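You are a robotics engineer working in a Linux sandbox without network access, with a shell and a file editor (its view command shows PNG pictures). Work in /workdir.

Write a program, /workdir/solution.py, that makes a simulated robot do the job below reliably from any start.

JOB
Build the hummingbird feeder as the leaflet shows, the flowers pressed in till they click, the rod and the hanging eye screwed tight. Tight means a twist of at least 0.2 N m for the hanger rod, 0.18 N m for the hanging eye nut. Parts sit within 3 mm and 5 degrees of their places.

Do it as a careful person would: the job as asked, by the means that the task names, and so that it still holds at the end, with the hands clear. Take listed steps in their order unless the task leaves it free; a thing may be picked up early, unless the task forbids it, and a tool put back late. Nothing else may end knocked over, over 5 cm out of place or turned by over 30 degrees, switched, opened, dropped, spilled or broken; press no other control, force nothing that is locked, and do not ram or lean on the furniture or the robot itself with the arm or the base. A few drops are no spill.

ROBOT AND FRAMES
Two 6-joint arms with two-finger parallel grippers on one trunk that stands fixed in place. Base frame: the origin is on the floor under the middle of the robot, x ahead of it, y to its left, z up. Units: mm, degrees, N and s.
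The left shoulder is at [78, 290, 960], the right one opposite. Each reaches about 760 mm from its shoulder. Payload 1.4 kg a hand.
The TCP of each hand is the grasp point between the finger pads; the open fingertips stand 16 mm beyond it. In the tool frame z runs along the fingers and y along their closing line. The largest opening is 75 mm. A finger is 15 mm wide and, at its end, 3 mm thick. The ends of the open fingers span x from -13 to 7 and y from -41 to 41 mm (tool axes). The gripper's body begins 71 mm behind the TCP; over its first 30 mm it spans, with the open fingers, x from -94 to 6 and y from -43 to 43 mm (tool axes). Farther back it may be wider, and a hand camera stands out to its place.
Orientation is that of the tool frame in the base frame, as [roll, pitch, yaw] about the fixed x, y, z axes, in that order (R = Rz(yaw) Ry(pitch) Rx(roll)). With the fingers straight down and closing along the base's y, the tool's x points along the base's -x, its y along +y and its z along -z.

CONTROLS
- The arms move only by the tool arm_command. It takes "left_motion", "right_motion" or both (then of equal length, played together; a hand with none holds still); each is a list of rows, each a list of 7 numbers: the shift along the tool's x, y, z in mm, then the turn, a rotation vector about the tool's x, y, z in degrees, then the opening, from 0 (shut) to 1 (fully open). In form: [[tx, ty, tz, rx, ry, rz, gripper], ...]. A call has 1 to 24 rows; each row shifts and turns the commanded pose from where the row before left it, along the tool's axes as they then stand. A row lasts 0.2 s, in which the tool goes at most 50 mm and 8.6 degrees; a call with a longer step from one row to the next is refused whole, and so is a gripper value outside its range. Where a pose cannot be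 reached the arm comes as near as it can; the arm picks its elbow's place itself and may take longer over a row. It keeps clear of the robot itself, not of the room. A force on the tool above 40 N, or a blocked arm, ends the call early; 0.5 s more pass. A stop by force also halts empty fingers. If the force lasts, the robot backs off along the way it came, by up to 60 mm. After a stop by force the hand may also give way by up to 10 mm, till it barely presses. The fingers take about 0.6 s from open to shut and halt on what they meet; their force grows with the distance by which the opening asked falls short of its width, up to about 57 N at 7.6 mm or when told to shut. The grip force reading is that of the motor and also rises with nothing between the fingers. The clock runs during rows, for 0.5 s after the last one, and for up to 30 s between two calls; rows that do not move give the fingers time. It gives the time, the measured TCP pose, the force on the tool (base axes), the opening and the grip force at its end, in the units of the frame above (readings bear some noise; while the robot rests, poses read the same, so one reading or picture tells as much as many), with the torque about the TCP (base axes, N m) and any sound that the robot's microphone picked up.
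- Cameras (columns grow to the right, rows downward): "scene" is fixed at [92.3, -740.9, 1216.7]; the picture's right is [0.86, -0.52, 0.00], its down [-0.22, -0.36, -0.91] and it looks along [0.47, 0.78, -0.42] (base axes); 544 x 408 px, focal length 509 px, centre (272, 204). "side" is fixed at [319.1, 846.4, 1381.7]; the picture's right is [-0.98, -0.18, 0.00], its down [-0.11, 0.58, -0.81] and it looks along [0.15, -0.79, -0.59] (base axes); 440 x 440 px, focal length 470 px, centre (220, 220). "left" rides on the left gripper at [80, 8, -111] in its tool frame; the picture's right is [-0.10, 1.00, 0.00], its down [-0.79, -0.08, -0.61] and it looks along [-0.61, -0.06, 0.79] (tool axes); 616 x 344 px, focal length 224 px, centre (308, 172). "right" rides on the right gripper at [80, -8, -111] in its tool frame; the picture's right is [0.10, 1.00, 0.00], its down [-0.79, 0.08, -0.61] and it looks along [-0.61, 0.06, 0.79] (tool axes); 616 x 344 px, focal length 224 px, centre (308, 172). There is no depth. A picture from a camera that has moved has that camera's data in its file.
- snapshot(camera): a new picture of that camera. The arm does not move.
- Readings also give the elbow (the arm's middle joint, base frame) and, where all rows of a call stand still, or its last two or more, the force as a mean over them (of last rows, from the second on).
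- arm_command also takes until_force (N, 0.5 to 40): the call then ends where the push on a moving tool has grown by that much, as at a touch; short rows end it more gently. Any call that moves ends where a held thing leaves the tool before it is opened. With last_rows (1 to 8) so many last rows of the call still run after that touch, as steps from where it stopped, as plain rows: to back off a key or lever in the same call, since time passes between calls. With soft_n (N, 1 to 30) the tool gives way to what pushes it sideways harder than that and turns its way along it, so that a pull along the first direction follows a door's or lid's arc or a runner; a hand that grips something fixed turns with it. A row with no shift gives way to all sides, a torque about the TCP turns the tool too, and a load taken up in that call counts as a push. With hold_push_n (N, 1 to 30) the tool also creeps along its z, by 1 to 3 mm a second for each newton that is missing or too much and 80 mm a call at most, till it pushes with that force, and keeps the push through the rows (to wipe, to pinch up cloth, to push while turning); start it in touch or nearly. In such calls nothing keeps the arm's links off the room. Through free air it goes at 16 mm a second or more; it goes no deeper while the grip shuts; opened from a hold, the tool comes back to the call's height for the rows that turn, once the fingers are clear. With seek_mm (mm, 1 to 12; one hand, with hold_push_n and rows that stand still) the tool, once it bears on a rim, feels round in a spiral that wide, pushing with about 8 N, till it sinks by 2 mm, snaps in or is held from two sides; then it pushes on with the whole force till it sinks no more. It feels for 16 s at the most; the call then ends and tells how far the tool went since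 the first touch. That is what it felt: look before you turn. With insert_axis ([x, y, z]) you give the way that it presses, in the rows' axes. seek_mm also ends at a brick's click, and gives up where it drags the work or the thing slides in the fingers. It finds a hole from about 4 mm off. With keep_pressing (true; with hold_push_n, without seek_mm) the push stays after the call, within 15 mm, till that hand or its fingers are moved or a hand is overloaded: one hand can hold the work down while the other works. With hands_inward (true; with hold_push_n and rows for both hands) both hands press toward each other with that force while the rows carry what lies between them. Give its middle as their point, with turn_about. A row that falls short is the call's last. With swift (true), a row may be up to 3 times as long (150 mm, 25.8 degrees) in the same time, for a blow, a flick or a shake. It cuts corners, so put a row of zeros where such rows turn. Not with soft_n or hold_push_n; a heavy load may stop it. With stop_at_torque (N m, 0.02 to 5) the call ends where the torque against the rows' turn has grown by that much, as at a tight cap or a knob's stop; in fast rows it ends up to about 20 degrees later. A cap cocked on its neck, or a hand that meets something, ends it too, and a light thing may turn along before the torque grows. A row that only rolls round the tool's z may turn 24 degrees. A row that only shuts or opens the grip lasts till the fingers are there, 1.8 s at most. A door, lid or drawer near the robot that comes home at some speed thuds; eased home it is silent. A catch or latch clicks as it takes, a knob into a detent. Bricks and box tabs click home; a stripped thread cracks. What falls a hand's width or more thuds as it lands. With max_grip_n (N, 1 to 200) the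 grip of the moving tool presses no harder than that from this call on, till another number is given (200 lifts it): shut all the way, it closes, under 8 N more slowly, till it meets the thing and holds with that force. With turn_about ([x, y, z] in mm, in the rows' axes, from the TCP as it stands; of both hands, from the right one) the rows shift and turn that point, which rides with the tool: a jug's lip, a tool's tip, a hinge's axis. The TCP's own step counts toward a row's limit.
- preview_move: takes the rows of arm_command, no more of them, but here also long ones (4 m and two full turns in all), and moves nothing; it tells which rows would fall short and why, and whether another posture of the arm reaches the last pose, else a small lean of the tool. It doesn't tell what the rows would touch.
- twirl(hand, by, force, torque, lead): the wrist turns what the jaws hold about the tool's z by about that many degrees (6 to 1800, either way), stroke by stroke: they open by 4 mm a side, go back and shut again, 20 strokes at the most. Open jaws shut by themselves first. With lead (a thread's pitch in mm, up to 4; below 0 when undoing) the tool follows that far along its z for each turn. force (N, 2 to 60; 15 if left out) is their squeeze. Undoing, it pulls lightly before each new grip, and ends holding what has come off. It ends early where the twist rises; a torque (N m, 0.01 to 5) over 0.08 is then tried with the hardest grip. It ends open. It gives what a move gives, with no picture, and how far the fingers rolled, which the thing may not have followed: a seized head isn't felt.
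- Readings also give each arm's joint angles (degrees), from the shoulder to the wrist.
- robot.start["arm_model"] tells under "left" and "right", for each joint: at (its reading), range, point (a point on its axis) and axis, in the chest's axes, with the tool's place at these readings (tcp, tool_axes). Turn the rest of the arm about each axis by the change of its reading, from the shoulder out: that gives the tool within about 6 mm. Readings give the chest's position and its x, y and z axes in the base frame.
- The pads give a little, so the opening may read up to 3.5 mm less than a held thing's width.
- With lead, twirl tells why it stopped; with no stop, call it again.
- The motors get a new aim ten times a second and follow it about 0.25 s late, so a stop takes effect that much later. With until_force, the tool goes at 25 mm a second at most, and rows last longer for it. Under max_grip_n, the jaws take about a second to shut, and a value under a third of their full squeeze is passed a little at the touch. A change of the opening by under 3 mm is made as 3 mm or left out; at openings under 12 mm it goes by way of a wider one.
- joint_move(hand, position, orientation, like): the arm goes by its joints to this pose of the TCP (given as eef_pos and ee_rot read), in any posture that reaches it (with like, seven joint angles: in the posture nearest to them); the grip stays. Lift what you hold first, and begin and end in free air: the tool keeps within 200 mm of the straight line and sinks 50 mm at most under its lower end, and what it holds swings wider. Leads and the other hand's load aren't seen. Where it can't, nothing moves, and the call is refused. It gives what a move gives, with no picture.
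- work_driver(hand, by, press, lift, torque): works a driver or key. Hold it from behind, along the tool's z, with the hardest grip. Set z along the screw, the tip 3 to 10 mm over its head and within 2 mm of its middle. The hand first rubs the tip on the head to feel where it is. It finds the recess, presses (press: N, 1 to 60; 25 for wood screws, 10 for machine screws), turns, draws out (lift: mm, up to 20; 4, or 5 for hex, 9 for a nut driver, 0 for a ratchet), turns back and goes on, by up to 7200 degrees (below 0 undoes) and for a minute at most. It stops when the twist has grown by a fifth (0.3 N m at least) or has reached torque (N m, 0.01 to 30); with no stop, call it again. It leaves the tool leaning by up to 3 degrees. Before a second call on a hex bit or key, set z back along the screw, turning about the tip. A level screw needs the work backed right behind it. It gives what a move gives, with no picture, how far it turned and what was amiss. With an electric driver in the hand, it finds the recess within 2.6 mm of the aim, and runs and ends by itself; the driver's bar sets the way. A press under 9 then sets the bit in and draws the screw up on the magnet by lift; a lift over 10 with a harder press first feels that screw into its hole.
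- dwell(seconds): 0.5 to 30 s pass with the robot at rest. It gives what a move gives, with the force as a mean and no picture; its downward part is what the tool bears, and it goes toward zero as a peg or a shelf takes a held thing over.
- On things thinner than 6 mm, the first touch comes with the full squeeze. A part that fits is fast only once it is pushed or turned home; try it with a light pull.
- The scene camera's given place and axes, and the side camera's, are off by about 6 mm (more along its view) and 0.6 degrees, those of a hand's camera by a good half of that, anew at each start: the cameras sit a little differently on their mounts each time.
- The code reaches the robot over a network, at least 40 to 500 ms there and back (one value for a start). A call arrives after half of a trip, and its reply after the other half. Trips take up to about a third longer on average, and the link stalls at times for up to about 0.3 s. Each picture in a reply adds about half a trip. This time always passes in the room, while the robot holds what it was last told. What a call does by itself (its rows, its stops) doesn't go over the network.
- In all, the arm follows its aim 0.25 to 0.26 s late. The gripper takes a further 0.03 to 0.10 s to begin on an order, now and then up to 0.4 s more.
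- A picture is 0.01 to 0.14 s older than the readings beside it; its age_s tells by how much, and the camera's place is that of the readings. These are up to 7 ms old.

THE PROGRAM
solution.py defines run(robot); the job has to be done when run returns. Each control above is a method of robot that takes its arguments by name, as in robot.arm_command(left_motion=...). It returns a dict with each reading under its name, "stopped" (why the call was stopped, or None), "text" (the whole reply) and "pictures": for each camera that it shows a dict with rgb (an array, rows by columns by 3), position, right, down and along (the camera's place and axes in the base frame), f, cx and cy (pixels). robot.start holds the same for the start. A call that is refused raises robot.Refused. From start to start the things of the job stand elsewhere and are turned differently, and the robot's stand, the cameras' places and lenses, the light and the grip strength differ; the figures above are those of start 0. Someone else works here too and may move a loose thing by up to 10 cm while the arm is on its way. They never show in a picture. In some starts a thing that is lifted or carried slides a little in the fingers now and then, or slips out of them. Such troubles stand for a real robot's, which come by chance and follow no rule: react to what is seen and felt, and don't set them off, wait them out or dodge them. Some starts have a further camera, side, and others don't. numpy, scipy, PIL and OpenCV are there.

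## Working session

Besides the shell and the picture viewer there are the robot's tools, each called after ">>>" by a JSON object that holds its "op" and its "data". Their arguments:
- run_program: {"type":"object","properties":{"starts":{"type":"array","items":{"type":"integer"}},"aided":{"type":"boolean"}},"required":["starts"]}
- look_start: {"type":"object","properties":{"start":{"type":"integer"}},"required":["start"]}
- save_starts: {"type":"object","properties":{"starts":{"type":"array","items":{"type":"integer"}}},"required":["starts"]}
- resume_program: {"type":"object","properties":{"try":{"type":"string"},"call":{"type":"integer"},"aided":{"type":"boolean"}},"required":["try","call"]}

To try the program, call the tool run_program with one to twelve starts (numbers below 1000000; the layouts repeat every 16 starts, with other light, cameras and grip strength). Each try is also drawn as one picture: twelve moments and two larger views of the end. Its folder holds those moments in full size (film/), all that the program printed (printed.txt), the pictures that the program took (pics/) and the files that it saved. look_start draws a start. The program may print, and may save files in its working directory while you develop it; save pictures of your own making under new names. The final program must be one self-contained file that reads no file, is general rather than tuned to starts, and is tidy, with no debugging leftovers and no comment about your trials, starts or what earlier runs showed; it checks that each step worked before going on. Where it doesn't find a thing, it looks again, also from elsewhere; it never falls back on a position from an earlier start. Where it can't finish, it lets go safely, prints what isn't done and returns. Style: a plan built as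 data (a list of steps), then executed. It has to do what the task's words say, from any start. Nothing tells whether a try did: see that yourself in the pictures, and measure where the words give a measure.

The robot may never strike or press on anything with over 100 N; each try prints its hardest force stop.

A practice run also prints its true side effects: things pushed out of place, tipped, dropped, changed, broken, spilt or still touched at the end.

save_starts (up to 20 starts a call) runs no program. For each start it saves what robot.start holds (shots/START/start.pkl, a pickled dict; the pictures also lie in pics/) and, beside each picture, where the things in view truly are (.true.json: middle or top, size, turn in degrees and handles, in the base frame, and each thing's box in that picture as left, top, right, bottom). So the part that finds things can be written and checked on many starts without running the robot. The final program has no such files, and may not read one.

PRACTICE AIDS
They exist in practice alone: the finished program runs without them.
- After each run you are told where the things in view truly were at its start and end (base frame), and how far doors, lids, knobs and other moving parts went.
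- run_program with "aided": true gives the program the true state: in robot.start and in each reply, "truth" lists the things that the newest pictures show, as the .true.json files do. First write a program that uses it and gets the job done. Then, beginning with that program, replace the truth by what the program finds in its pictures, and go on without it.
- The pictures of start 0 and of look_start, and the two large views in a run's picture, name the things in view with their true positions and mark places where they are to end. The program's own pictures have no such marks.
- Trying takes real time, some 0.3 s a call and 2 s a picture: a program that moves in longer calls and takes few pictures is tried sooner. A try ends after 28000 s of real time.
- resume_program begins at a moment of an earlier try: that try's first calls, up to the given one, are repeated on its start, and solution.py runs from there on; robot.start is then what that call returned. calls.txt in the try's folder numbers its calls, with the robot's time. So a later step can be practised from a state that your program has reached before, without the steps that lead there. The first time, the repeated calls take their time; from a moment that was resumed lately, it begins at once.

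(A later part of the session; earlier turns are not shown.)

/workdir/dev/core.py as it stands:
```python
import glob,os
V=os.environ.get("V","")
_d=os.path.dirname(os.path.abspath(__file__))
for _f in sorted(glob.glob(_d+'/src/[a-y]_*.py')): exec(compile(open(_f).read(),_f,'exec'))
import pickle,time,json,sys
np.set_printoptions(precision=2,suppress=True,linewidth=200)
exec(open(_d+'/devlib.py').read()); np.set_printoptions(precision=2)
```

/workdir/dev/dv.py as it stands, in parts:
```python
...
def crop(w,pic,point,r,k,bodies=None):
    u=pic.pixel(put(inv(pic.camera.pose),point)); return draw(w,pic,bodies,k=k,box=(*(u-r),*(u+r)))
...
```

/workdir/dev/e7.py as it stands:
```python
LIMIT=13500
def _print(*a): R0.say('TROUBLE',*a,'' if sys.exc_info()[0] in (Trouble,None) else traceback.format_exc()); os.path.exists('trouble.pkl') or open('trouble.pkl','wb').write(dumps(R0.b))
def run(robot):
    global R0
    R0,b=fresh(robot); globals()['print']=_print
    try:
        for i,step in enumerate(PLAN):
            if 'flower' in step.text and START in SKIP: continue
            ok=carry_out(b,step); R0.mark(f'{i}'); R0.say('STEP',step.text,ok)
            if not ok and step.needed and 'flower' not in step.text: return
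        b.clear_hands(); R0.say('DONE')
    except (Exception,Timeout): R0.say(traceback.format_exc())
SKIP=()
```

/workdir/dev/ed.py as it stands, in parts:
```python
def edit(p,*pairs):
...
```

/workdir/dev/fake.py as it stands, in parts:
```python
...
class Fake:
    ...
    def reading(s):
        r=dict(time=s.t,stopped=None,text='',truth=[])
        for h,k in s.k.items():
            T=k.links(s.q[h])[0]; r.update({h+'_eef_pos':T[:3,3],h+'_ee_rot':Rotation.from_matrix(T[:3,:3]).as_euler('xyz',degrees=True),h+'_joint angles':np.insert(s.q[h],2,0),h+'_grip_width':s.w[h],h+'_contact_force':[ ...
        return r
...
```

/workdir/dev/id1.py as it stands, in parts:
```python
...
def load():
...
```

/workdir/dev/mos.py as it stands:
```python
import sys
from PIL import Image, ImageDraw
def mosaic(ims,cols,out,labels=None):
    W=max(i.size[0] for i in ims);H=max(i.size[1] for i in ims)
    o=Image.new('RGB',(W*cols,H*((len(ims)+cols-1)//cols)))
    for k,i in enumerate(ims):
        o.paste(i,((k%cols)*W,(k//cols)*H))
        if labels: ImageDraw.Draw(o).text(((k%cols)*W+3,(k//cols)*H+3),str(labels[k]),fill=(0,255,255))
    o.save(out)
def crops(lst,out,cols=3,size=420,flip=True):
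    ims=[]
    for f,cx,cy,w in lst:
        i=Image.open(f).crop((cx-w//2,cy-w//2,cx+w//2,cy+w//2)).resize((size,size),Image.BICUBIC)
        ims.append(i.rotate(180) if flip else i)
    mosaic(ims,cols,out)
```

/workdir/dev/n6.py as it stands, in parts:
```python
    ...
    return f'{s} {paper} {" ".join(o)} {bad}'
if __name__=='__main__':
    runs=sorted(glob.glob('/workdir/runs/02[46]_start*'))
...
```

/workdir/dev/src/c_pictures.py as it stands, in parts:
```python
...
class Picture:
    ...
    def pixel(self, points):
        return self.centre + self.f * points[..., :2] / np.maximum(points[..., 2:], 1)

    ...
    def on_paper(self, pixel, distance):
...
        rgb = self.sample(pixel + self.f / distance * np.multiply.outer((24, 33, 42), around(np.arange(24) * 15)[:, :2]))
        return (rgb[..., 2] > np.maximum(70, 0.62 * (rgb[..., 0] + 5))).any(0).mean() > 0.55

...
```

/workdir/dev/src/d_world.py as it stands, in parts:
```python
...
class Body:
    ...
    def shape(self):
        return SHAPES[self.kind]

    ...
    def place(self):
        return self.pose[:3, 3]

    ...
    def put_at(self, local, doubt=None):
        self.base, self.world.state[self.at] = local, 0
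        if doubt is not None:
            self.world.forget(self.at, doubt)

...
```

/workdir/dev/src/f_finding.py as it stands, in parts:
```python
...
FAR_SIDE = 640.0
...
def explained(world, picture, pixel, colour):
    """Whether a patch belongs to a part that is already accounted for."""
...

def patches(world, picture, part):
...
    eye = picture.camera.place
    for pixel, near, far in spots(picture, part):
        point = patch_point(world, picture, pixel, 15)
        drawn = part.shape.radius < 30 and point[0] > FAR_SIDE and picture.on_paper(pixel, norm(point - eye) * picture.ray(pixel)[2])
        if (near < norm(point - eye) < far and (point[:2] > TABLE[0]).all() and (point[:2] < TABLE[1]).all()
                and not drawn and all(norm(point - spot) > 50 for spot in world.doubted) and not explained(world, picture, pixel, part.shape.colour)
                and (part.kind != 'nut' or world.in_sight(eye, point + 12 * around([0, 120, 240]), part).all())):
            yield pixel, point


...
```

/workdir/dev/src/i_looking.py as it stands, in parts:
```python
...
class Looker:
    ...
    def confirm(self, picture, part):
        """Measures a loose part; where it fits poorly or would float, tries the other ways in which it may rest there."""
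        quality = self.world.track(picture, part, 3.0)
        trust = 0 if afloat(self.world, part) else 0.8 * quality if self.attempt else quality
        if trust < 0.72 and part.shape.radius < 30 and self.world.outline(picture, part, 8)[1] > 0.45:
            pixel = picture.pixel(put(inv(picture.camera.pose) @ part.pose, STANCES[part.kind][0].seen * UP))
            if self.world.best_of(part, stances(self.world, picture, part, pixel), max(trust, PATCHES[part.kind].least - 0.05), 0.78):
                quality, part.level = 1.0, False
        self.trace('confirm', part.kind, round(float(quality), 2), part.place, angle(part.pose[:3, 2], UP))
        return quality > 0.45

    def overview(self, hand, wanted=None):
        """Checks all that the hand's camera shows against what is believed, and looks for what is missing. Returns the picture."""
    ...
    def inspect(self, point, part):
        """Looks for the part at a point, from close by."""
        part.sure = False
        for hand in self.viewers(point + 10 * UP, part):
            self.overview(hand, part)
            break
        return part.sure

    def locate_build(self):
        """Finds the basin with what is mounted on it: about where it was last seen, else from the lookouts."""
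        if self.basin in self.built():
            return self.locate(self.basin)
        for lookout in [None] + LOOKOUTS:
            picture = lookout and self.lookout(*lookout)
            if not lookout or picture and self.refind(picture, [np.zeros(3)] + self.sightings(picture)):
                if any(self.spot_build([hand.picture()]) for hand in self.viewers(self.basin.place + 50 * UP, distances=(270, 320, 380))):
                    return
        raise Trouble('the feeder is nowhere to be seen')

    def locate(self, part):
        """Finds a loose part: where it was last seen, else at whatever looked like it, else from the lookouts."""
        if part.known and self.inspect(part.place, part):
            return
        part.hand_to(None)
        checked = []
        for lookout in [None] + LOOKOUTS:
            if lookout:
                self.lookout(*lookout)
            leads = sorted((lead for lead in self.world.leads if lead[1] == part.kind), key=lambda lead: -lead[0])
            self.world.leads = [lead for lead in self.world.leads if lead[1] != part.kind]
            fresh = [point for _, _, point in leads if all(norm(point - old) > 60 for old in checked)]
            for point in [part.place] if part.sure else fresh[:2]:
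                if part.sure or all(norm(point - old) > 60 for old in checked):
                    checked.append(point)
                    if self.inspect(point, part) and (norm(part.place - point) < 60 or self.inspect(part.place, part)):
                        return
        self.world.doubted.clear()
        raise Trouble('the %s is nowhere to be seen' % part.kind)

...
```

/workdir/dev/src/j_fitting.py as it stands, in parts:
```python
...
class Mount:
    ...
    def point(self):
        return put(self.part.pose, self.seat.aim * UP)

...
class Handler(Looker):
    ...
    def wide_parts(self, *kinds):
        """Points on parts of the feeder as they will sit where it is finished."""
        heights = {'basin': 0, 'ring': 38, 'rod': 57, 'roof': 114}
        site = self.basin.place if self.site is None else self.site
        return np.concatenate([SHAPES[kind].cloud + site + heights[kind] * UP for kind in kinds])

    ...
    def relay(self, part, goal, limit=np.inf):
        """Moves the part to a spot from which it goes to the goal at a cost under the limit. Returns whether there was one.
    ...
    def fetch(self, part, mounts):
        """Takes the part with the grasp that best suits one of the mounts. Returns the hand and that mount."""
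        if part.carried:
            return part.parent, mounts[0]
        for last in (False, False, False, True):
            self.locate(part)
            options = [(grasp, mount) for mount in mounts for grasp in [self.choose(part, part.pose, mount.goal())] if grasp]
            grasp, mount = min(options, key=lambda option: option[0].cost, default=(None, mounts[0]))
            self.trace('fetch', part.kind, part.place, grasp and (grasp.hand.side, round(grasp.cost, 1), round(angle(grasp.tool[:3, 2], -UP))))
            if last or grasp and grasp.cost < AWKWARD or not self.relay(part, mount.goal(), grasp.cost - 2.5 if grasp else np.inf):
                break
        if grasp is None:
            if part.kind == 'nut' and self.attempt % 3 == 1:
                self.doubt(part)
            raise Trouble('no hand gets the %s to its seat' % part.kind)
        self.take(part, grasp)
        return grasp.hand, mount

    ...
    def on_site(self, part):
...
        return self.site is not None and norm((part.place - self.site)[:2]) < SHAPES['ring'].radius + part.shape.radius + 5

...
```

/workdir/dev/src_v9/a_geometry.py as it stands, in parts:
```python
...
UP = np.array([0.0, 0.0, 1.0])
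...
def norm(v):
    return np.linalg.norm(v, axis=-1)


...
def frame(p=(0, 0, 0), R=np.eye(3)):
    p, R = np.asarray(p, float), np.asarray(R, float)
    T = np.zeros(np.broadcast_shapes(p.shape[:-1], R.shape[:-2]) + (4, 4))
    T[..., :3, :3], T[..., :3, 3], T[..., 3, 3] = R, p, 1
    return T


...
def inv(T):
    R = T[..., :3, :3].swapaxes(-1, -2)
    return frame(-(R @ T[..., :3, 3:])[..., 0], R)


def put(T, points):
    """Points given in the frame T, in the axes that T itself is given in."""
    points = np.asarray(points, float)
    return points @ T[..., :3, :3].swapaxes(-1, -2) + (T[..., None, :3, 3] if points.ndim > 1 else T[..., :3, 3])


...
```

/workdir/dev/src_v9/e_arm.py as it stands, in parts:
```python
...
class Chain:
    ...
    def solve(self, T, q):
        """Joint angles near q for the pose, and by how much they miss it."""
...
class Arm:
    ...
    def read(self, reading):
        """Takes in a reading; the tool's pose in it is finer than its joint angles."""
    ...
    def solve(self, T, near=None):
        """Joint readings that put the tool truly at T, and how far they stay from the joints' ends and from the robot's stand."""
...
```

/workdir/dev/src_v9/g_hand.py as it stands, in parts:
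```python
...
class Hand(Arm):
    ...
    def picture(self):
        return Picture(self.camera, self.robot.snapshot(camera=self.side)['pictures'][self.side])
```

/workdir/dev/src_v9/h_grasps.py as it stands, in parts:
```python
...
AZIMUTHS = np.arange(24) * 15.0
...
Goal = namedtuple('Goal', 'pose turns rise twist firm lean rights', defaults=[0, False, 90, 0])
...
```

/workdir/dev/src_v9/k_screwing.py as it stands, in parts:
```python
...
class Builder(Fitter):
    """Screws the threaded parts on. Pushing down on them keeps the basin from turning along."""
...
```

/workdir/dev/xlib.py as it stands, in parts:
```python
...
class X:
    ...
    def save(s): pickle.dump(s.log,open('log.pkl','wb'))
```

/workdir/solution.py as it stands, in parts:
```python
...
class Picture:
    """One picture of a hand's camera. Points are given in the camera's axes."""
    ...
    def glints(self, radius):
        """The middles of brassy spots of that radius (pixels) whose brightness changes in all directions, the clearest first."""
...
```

View /tmp/c.png

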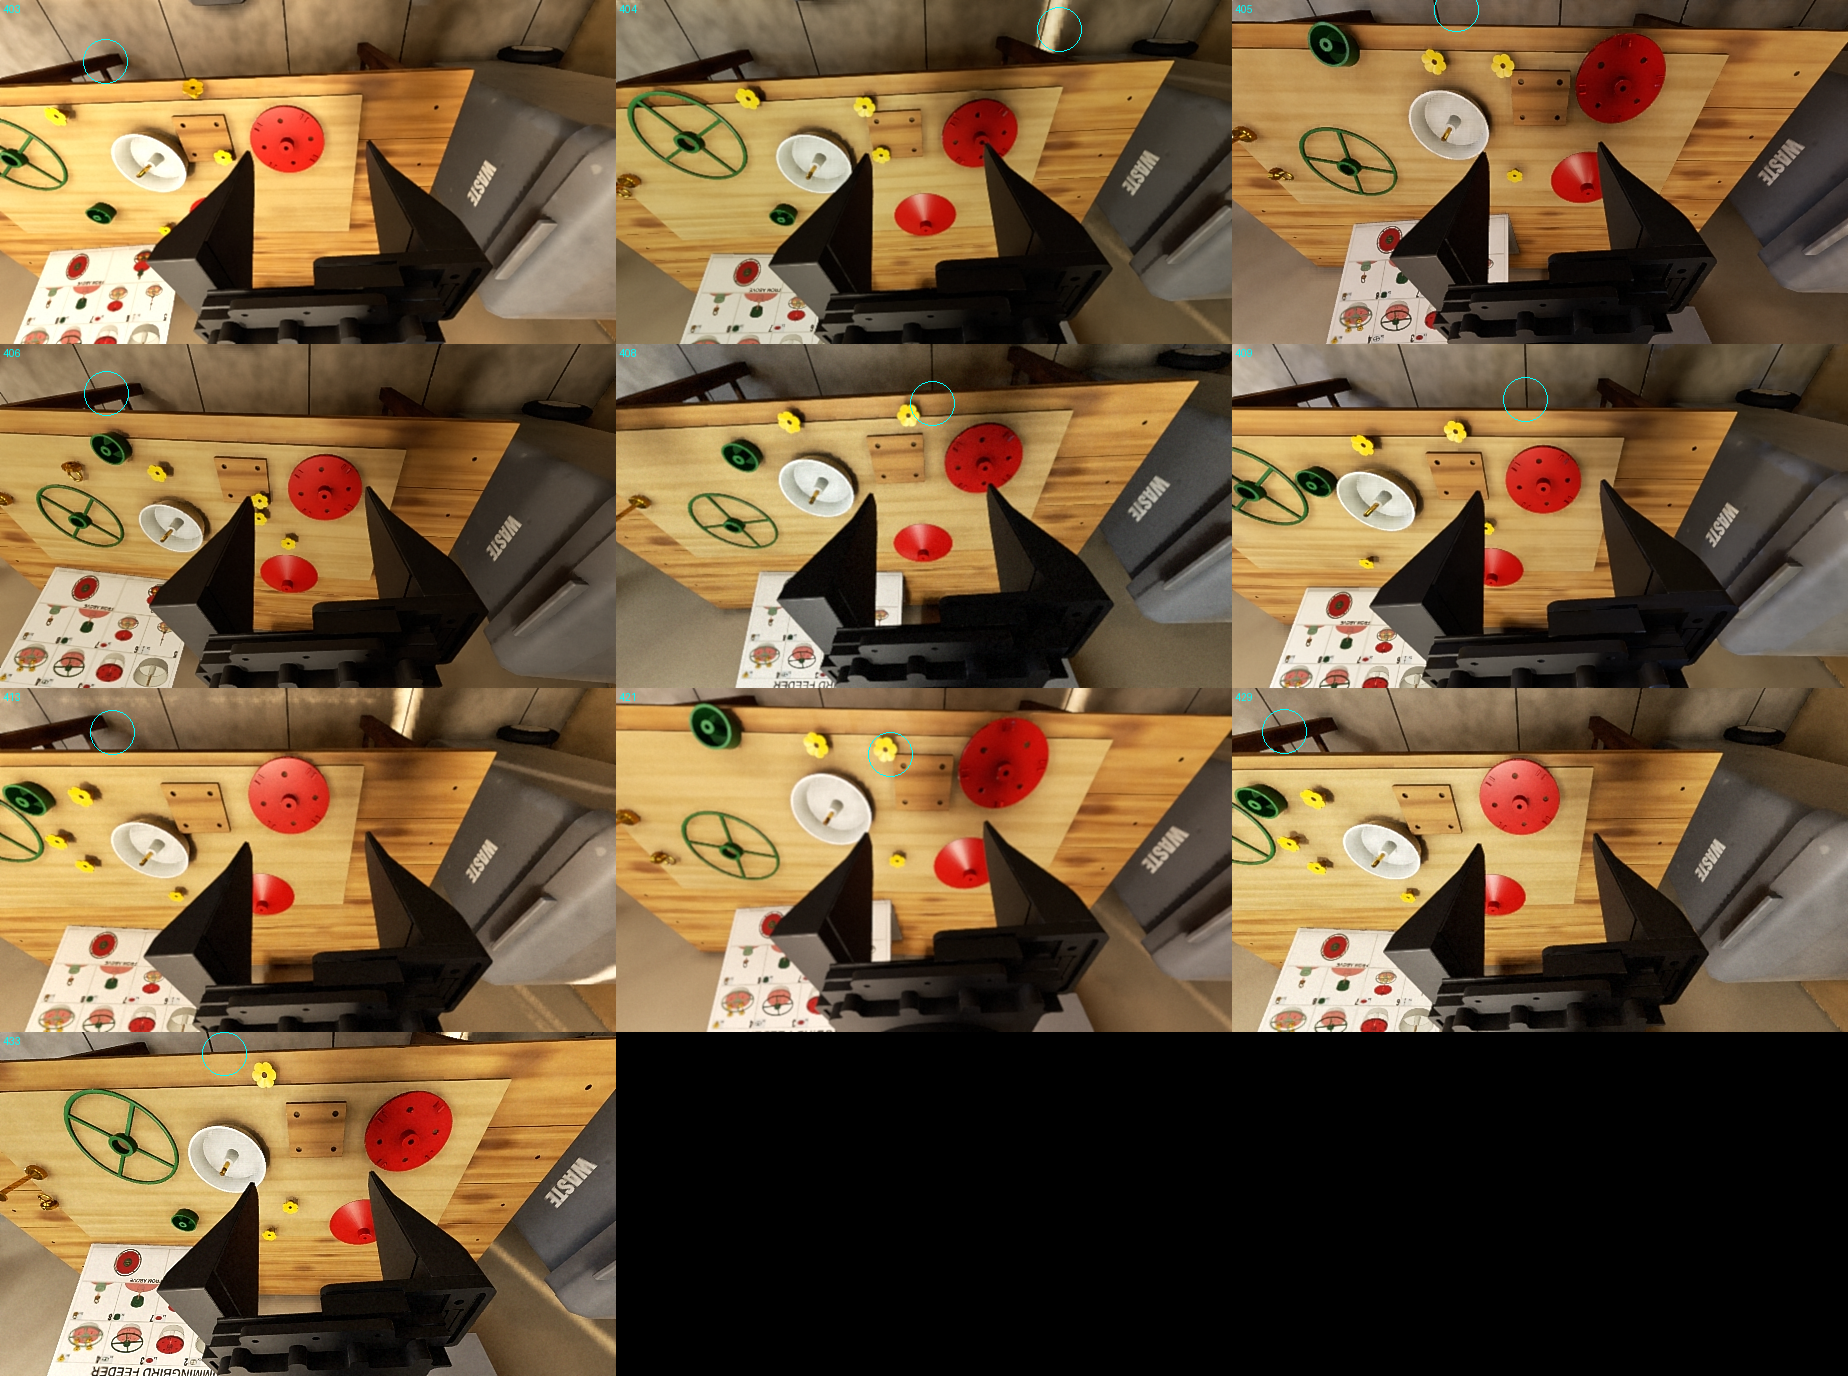

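```bash
cd /workdir/dev; python3 - <<'E'
from ed import edit
edit('j_fitting.py',
("return self.site is not None and norm((part.place - self.site)[:2]) <","return self.site is not None and part.sure and norm((part.place - self.site)[:2]) <"),
("""        self.locate(part)
        self.relay(part, Goal(frame(self.wide_parts('basin', 'ring').mean(0) + 60 * UP), AZIMUTHS, 30))
""","""        \"\"\"Moves a part away from the site, unless a closer look shows it to be elsewhere.\"\"\"
        wide = self.wide_parts('basin', 'ring')
        self.locate(part)
        if norm(wide - part.place).min() < 130:
            self.relay(part, Goal(frame(wide.mean(0) + 60 * UP), AZIMUTHS, 30))
"""))
E
(KEYS='TROUBLE,Trace,Error' ./fk.sh e7.py 0 1 2 3 4 5 6 7 > /tmp/a.txt ;  KEYS='TROUBLE,Trace,Error' ./fk.sh e7.py 8 9 10 11 12 13 14 15 > /tmp/b.txt); cat /tmp/a.txt /tmp/b.txt | tr '\n' ' '; echo; python3 fs.py 0 1 2 3 4 5 6 7 8 9 10 11 12 13 14 15
```

```text
; == 0 820s cpu 20;  ; == 1 784s cpu 21;  ; == 2 788s cpu 22;  ; == 3 862s cpu 23;  ; == 4 832s cpu 26;  ; == 5 789s cpu 21;  ; == 6 819s cpu 21;  ; == 7 809s cpu 20;  ; == 8 816s cpu 33;  ; == 9 884s cpu 22;  ; == 10 815s cpu 19;  ; == 11 824s cpu 19;  ; == 12 886s cpu 21;  ; == 13 857s cpu 21;  ; == 14 880s cpu 20;  ; == 15 865s cpu 22;  
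0 cov:l30°/1.7 rin:r38°/5.5 CARRY l30° flo:l0°/1.2 flo:l0°/1.2 flo:l0°/1.3 flo:l30°/7.9 →l(537,51) flo:l15°/2.5 rod:None →r(537,51) rod:l23°/0.8 [l8° span 225] max37N roo:l23°/1.6 cup:l15°/0.3 nut:None →r(537,51) nut:l15°/2.6 [l8° span 225] max38N 820s
1 cov:l0°/0.1 rin:l8°/3.1 flo:l0°/1.2 flo:l8°/1.3 flo:l23°/2.3 flo:l30°/7.1 →l(394,491) flo:l0°/1.2 rod:l38°/19.1 →l(394,491) rod:l8°/0.1 [l0° span 225] max38N roo:l30°/2.3 cup:l30°/3.2 nut:None →r(391,68) nut:l8°/2.3 [l0° span 225] max39N 784s
2 cov:l0°/0.1 rin:l38°/5.5 flo:l8°/1.4 flo:l8°/1.8 flo:l23°/3.0 flo:l30°/7.8 →l(446,448) flo:l0°/1.3 rod:l60°/97.3 →l(450,518) rod:l8°/0.3 [l8° span 225] max33N roo:l30°/2.3 cup:l15°/0.4 nut:None →l(450,481) nut:l15°/2.3 [l8° span 195] max36N 788s
3 cov:l8°/0.1 rin:r23°/3.8 CARRY l8° flo:l33°/3.9 flo:l8°/1.3 flo:l0°/1.3 flo:l53°/68.3 →r(475,98) flo:l0°/1.3 rod:None →r(444,80) rod:l8°/0.1 [l8° span 225] max38N roo:l38°/5.2 cup:None →r(451,77) cup:l15°/0.3 nut:None →r(444,80) nut:l15°/2.4 [l8° span 225] max39N 862s
4 cov:l0°/0.1 rin:l15°/3.1 flo:l0°/1.2 flo:l0°/1.3 flo:l0°/1.6 flo:l30°/7.4 →l(431,437) flo:l8°/1.3 rod:r53°/63.7 →l(448,507) rod:l15°/0.3 [l8° span 225] max32N roo:l30°/3.3 cup:l38°/12.5 →l(424,458) cup:l15°/0.4 nut:None →r(424,-72) nut:l15°/2.4 [l8° span 165] max35N 832s
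5 cov:l0°/0.1 →l(392,457) rin:l23°/4.6 flo:l0°/1.2 flo:l0°/1.2 flo:l0°/1.5 flo:l23°/2.6 rod:l38°/18.6 →l(392,457) rod:l8°/0.1 [l8° span 225] max39N roo:l23°/1.5 cup:l15°/1.0 nut:None →l(397,494) nut:l8°/2.0 [l8° span 225] max41N 789s
6 cov:l23°/0.9 rin:r38°/5.6 CARRY l22° flo:l8°/3.3 flo:l0°/1.3 flo:l0°/1.3 flo:l15°/2.5 rod:None →r(523,83) rod:l15°/0.5 [l0° span 225] max32N roo:l45°/15.3 cup:l15°/0.7 nut:None →r(527,47) nut:l15°/2.6 [l8° span 158] max35N 819s
7 cov:l8°/0.1 rin:r23°/3.9 CARRY l8° flo:l0°/1.2 flo:l28°/3.9 flo:l23°/2.8 flo:l23°/5.8 rod:None →r(447,90) rod:l8°/0.1 [l8° span 225] max40N roo:l38°/5.2 cup:l30°/3.2 nut:None →r(447,90) nut:l15°/2.3 [l8° span 225] max41N 809s
8 cov:l0°/0.1 rin:r45°/9.3 flo:l0°/1.2 flo:l23°/2.6 flo:l15°/2.6 flo:l23°/2.8 rod:r53°/63.8 →l(467,507) rod:l15°/0.3 [l8° span 225] max32N roo:l38°/5.3 cup:l15°/2.7 nut:None →r(541,-89) nut:l38°/20.9 →l(467,433) nut:l15°/2.3 [l8° span 158] max35N 816s
9 cov:l8°/0.1 rin:r30°/5.0 CARRY l8° flo:l0°/1.2 flo:l0°/1.2 flo:l8°/1.4 flo:l53°/67.0 →r(455,91) flo:l0°/1.3 rod:None →r(455,91) rod:l8°/0.1 [l0° span 225] max36N roo:l45°/15.2 →l(476,-176) roo:l38°/5.5 cup:l15°/0.3 nut:None →r(455,91) nut:l15°/2.3 [l8° span 218] max38N 884s
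10 cov:l0°/0.1 →l(429,512) →l(451,565) rin:l15°/3.3 flo:l0°/1.4 flo:l8°/1.3 flo:l23°/2.7 flo:l23°/4.2 rod:l53°/63.5 →l(451,565) rod:l8°/0.3 [l0° span 225] max33N roo:l30°/2.9 cup:l15°/0.3 nut:None →r(429,-72) nut:l15°/2.3 [l8° span 202] max35N 815s
11 cov:l8°/0.1 rin:r45°/9.5 flo:l8°/1.4 flo:l25°/3.4 flo:l23°/2.3 flo:l23°/5.3 rod:r53°/65.8 →l(478,445) rod:l15°/0.3 [l8° span 225] max31N roo:l23°/1.5 cup:l15°/0.5 nut:None →r(396,-260) nut:l45°/40.8 →l(456,408) nut:l15°/2.5 [l15° span 150] max30N 824s
12 cov:l0°/0.1 →l(451,480) rin:l23°/3.7 flo:l23°/3.0 flo:l0°/1.2 flo:l15°/2.2 flo:l30°/7.4 →l(451,443) flo:l0°/1.9 rod:l53°/63.6 →l(451,443) rod:l8°/0.3 [l8° span 225] max33N roo:l53°/33.2 →l(459,-70) roo:l23°/1.5 cup:l38°/12.7 →l(425,-38) cup:l15°/0.3 nut:l15°/2.3 [l8° span 188] max35N 886s
13 cov:l8°/0.2 rin:r30°/4.9 CARRY l8° flo:l0°/1.2 flo:l23°/3.1 flo:l30°/8.2 →r(467,100) flo:l0°/1.3 flo:l38°/19.4 →l(467,100) flo:l0°/1.4 rod:None →r(467,100) rod:l8°/0.1 [l8° span 225] max40N roo:l30°/2.5 cup:l15°/0.3 nut:None →r(499,50) nut:l15°/2.3 [l8° span 225] max41N 857s
14 cov:l15°/0.4 rin:r15°/3.3 CARRY l15° flo:l0°/1.2 flo:l0°/1.2 flo:l30°/7.6 →l(440,4) flo:l8°/1.5 flo:l38°/19.7 →l(440,4) flo:l8°/1.5 rod:None →r(440,4) rod:l15°/0.3 [l8° span 225] max38N roo:l38°/6.3 cup:l38°/13.3 →r(446,-1) cup:l15°/0.3 nut:None →r(440,-38) nut:l15°/2.3 [l8° span 225] max40N 880s
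15 cov:l8°/0.1 rin:l23°/4.0 flo:l15°/2.2 flo:l23°/2.6 flo:l30°/7.7 →l(452,468) flo:l0°/1.3 flo:l30°/8.0 →l(452,468) flo:l8°/1.4 rod:l53°/63.5 →l(452,468) rod:l15°/0.3 [l8° span 225] max30N roo:l38°/8.7 →l(452,505) roo:l23°/1.5 cup:l23°/1.3 nut:None →l(452,542) nut:l15°/2.9 [l22° span 150] max24N 865s
```

```bash
cd /workdir/dev; cat > n8.py <<'E'
from dv import *
import json,glob
from PIL import Image
keep=[];rej=0
for f in sorted(glob.glob('/workdir/runs/026_start4[23][36]/pics/*_left.json')+glob.glob('/workdir/runs/026_start4[23][36]/pics/*_right.json')):
    d=json.load(open(f)); im=Image.open(f[:-4]+'png').convert('RGB'); d['rgb']=np.array(im); p=Picture(None,d); R=np.array([d['right'],d['down'],d['along']]).T; e=np.array(d['position'])
    for px in [x for r in (8,5) for x in p.glints(r)]:
        ray=R@p.ray(px); pt=e+ray*(759-e[2])/min(ray[2],-1e-3)
        if norm(pt-e)>520 or not 620<pt[0]<830: continue
        if p.on_paper(px,norm(pt-e)*p.ray(px)[2]): rej+=1
        else: keep.append(im.crop((px[0]-32,px[1]-32,px[0]+32,px[1]+32)))
print(rej,len(keep)); keep=keep[::len(keep)//240+1]
W=Image.new('RGB',(64*30,64*8))
for n,k in enumerate(keep): W.paste(k,(n%30*64,n//30*64))
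W.save('/tmp/c.png')
E
rm -f /tmp/c.png; python3 n8.py; rm -rf src_v10; cp -r src src_v10; python3 final.py ../solution.py; cp ../solution.py solution_v10.py; python3 -m py_compile ../solution.py; rm -rf ../__pycache__; diff solution_v9.py solution_v10.py
```

```text
286 389
unused contour eye
2445 lines, longest 150
442a443,447
>     def on_paper(self, pixel, distance):
>         """Whether there is white on most sides of what shows at the pixel, as round a drawing on the leaflet."""
>         rgb = self.sample(pixel + self.f / distance * np.multiply.outer((24, 33, 42), around(np.arange(24) * 15)[:, :2]))
>         return (rgb[..., 2] > np.maximum(70, 0.62 * (rgb[..., 0] + 5))).any(0).mean() > 0.55
> 
544c549
<         self.table, self.leads = self.unknowns([12.0], [735.0]), []
---
>         self.table, self.leads, self.doubted = self.unknowns([12.0], [735.0]), [], []
861a867
> FAR_SIDE = 640.0
991c997
<     """The patches in the picture whose colour, size and place suit the part."""
---
>     """The patches in the picture whose colour, size and place suit the part. Drawings on the leaflet, at the far side, do not count."""
994a1001
>         drawn = part.shape.radius < 30 and point[0] > FAR_SIDE and picture.on_paper(pixel, norm(point - eye) * picture.ray(pixel)[2])
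996c1003
<                 and not explained(world, picture, pixel, part.shape.colour)
---
>                 and not drawn and all(norm(point - spot) > 50 for spot in world.doubted) and not explained(world, picture, pixel, part.shape.colour)
1706a1714
>         self.world.doubted.clear()
1708a1717,1721
>     def doubt(self, part):
>         """Takes what was thought to be the part for something else, unless the part then turns up nowhere."""
>         self.world.doubted.append(part.place)
>         part.known = part.sure = False
> 
1896a1910,1911
>             if part.kind == 'nut' and self.attempt % 3 == 1:
>                 self.doubt(part)
1990a2006,2019
>     def small_parts(self):
>         return [part for part in self.world.things() if part.parent is None and part.shape.radius < 30]
> 
>     def on_site(self, part):
>         """Whether a loose part would lie under the perch ring if the build were carried to its site."""
>         return self.site is not None and part.sure and norm((part.place - self.site)[:2]) < SHAPES['ring'].radius + part.shape.radius + 5
> 
>     def move_away(self, part):
>         """Moves a part away from the site, unless a closer look shows it to be elsewhere."""
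>         wide = self.wide_parts('basin', 'ring')
>         self.locate(part)
>         if norm(wide - part.place).min() < 130:
>             self.relay(part, Goal(frame(wide.mean(0) + 60 * UP), AZIMUTHS, 30))
> 
1993,1995c2022,2023
<         small = [part for part in self.world.things() if part.parent is None and part.shape.radius < 30]
<         costs = {part: self.choose(part, part.pose, Goal(part.pose, [0.0], 30)) for part in small}
<         hemmed_in = any(costs[part] is None and norm(part.place - self.basin.place) < 150 for part in small)
---
>         costs = {part: self.choose(part, part.pose, Goal(part.pose, [0.0], 30)) for part in self.small_parts()}
>         hemmed_in = any(grasp is None and norm(part.place - self.basin.place) < 150 for part, grasp in costs.items())
2004,2005c2032
<                     self.locate(part)
<                     self.relay(part, Goal(frame(wide.mean(0) + 60 * UP), AZIMUTHS, 30))
---
>                     self.move_away(part)
2008c2035,2038
<         """Carries the build by its stud to the site where it is to be finished."""
---
>         """Carries the build by its stud to the site where it is to be finished, but only once that is clear.
> 
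>         Flowers that lie there are left to be pressed in first.
>         """
2009a2040,2044
>             for part in filter(self.on_site, self.small_parts()):
>                 if part.kind != 'flower':
>                     self.move_away(part)
>             if any(map(self.on_site, self.small_parts())):
>                 return
2148c2183
<         """Presses flowers into the ports until so many have clicked. Those near the arms go first and leave room for the others."""
---
>         """Presses flowers into the ports until so many have clicked. Those in the way or near the arms go first."""
2151c2186
<                          key=lambda part: (part.parent is None, not part.known, self.stretch(part.place)))
---
>                          key=lambda part: (part.parent is None, not part.known, not self.on_site(part), self.stretch(part.place)))
2370a2406
> CARRY = Step('bring the feeder within easy reach', Builder.carry_build, needed=False)
2376,2377c2412,2413
<         Step('bring the feeder within easy reach', Builder.carry_build, needed=False),
<         *[Step('press in flower %d' % number, Builder.click_in, [number]) for number in (1, 2, 3, 4)],
---
>         *[step for number in (1, 2, 3, 4) for step in (CARRY, Step('press in flower %d' % number, Builder.click_in, [number]))],
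>         CARRY,
2384c2420
< TRIES = 6
---
> TRIES = 8
```

View /tmp/c.png

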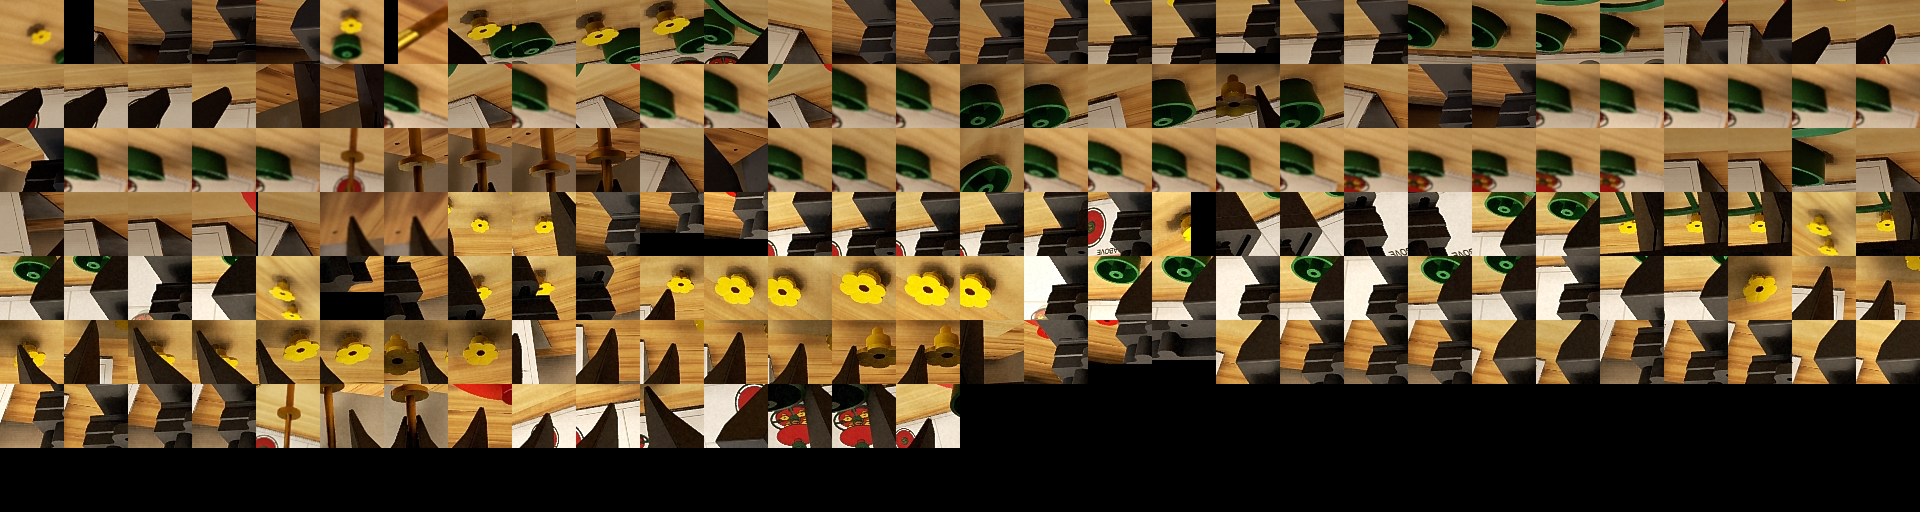

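```bash
cd /workdir/dev; python3 - <<'E'
from ed import edit
edit('f_finding.py',
("""def patches(world, picture, part):
    \"\"\"The patches in the picture whose colour, size and place suit the part. Drawings on the leaflet, at the far side, do not count.\"\"\"
""","""def drawn(picture, part, point):
    \"\"\"Whether what looks like a small part at the point is a drawing on the leaflet, which stands at the table's far side.\"\"\"
    seen = put(inv(picture.camera.pose), point)
    return part.shape.radius < 30 and point[0] > FAR_SIDE and picture.on_paper(picture.pixel(seen), max(seen[2], 20))


def patches(world, picture, part):
    \"\"\"The patches in the picture whose colour, size and place suit the part.\"\"\"
"""),
("""        drawn = part.shape.radius < 30 and point[0] > FAR_SIDE and picture.on_paper(pixel, norm(point - eye) * picture.ray(pixel)[2])
""",""),
("""                and not drawn and all(norm(point - spot) > 50 for spot in world.doubted) and not explained(world, picture, pixel, part.shape.colour)
""","""                and all(norm(point - spot) > 50 for spot in world.doubted) and not drawn(picture, part, point)
                and not explained(world, picture, pixel, part.shape.colour)
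"""))
edit('i_looking.py',("        return quality > 0.45\n","        return quality > 0.45 and not drawn(picture, part, put(part.pose, part.shape.middle))\n"))
E
cat > n9.py <<'E'
from n6 import *
from multiprocessing import Pool
def ghost(a):
    s,name,far=a; core.FAR_SIDE=far; F=Fake(s%16); b=Builder(F); f=f'/workdir/runs/026_start{s}/pics/{name}.json'; side=name[4:]; h=getattr(b,side)
    d=json.load(open(f)); d['rgb']=np.array(Image.open(f[:-4]+'png').convert('RGB')); T=frame(d['position'],np.array([d['right'],d['down'],d['along']]).T)@inv(h.camera.base); q=F.q[side]
    for _ in range(6): q=F.k[side].solve(T,q)[0]
    F.q[side]=q; r=F.reading(); [x.read(r) for x in b.hands]; F.snapshot=lambda camera:dict(text='',pictures={camera:d})
    for k,p in b.parts.items(): p.sure=k!='nut'; p.put_at(frame((0,0,0)))
    n=b.parts['nut']; b.overview(h,n); o=[s,name,far,n.sure,n.place.round()]
    if n.sure: core.FAR_SIDE=640; o+=['confirmed now:',b.confirm(h.picture(),n)]
    return o
if __name__=='__main__':
    with Pool(2) as P:
        for o in P.imap(ghost,[(s,n,far) for s,n in ((433,'478_left'),(433,'512_left'),(426,'545_left'),(426,'571_left'),(426,'579_right')) for far in (9999,640)]): print(*o)
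        print(*P.map(one,[('/workdir/runs/026_start419',1),('/workdir/runs/026_start431',1)]),sep='\n')
E
python3 n9.py
```

```text
433 478_left 9999 False [0. 0. 0.]
433 478_left 640 False [0. 0. 0.]
433 512_left 9999 True [ 560. -198.  750.] confirmed now: True
433 512_left 640 True [ 560. -198.  750.] confirmed now: True
426 545_left 9999 True [714. 111. 759.] confirmed now: False
426 545_left 640 False [0. 0. 0.]
426 571_left 9999 True [758.  58. 736.] confirmed now: False
426 571_left 640 False [0. 0. 0.]
426 579_right 9999 True [ 578. -221.  760.] confirmed now: True
426 579_right 640 True [ 578. -221.  760.] confirmed now: True
419 1 - - [ 362 -416] [ 359 -412] ['flower?']
431 1 - - [364 -93] [364 -95] []
```

```bash
cd /workdir/dev; python3 - <<'E'
from ed import edit
edit('i_looking.py',
("""    def locate_build(self):
""","""    def pin_down(self, point, part):
        \"\"\"Inspects the point, and then the place where the part has turned up if that is some way off.\"\"\"
        return self.inspect(point, part) and (norm(part.place - point) < 60 or self.inspect(part.place, part))

    def locate_build(self):
"""),
("        if part.known and self.inspect(part.place, part):\n","        if part.known and self.pin_down(part.place, part):\n"),
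("                    if self.inspect(point, part) and (norm(part.place - point) < 60 or self.inspect(part.place, part)):\n","                    if self.pin_down(point, part):\n"))
E
grep -n "def moved" -A4 src/a_geometry.py; MOVE='cover,500,292' KEYS='TROUBLE,Trace,Error' ./fk.sh e7.py 14 10 1 5; python3 fs.py 14 10 1 5; rm -rf src_v10; cp -r src src_v10; python3 final.py ../solution.py; cp ../solution.py solution_v10.py; python3 -m py_compile ../solution.py; rm -rf ../__pycache__; grep -c "trace\|truth" ../solution.py
```

```text
75:def moved(T, step):
76-    return frame(T[..., :3, 3] + step[..., :3], rot(step[..., 3:]) @ T[..., :3, :3])
77-
78-
79-def raised(T, height):
; == 14 892s cpu 21; 
; == 10 819s cpu 24; 
; == 1 781s cpu 18; 
; == 5 794s cpu 21; 
14 cov:l15°/0.4 rin:r15°/3.3 flo:l8°/1.4 CARRY l15° flo:l0°/1.3 flo:l30°/7.4 →l(452,4) flo:l8°/1.3 flo:l38°/19.5 →l(452,4) flo:l8°/1.7 rod:None →r(452,4) rod:l15°/0.3 [l8° span 225] max32N roo:l38°/6.3 cup:l38°/13.3 →r(452,-1) cup:l15°/0.6 nut:None →r(452,-38) nut:l15°/2.6 [l8° span 165] max35N 892s
10 cov:l0°/0.6 →l(500,329) rin:l15°/3.3 flo:l0°/1.4 flo:l8°/1.3 flo:l23°/3.2 flo:l23°/4.6 rod:l53°/63.5 →l(500,329) rod:l8°/0.2 [l0° span 225] max33N roo:l30°/2.8 cup:l30°/9.9 →l(448,1) cup:l15°/0.3 nut:None →r(442,-72) nut:l15°/2.4 [l8° span 202] max35N 819s
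1 cov:l0°/0.1 rin:l8°/3.1 flo:l0°/1.2 flo:l8°/1.4 flo:l23°/2.8 flo:l30°/7.8 →l(414,87) flo:l0°/1.3 rod:l38°/19.0 →r(414,87) rod:l8°/0.1 [l0° span 225] max38N roo:l30°/2.3 cup:l30°/3.2 nut:None →r(414,-7) nut:l8°/2.3 [l0° span 225] max39N 781s
5 cov:l0°/0.1 →l(500,329) rin:l23°/4.2 flo:l0°/1.2 flo:l0°/1.9 flo:l0°/1.4 flo:l23°/2.3 rod:l38°/18.6 →l(500,329) rod:l8°/0.1 [l8° span 225] max39N roo:l23°/1.5 cup:l15°/1.0 nut:None →r(494,7) nut:l15°/2.4 [l8° span 225] max40N 794s
unused contour eye
2455 lines, longest 150
0
```

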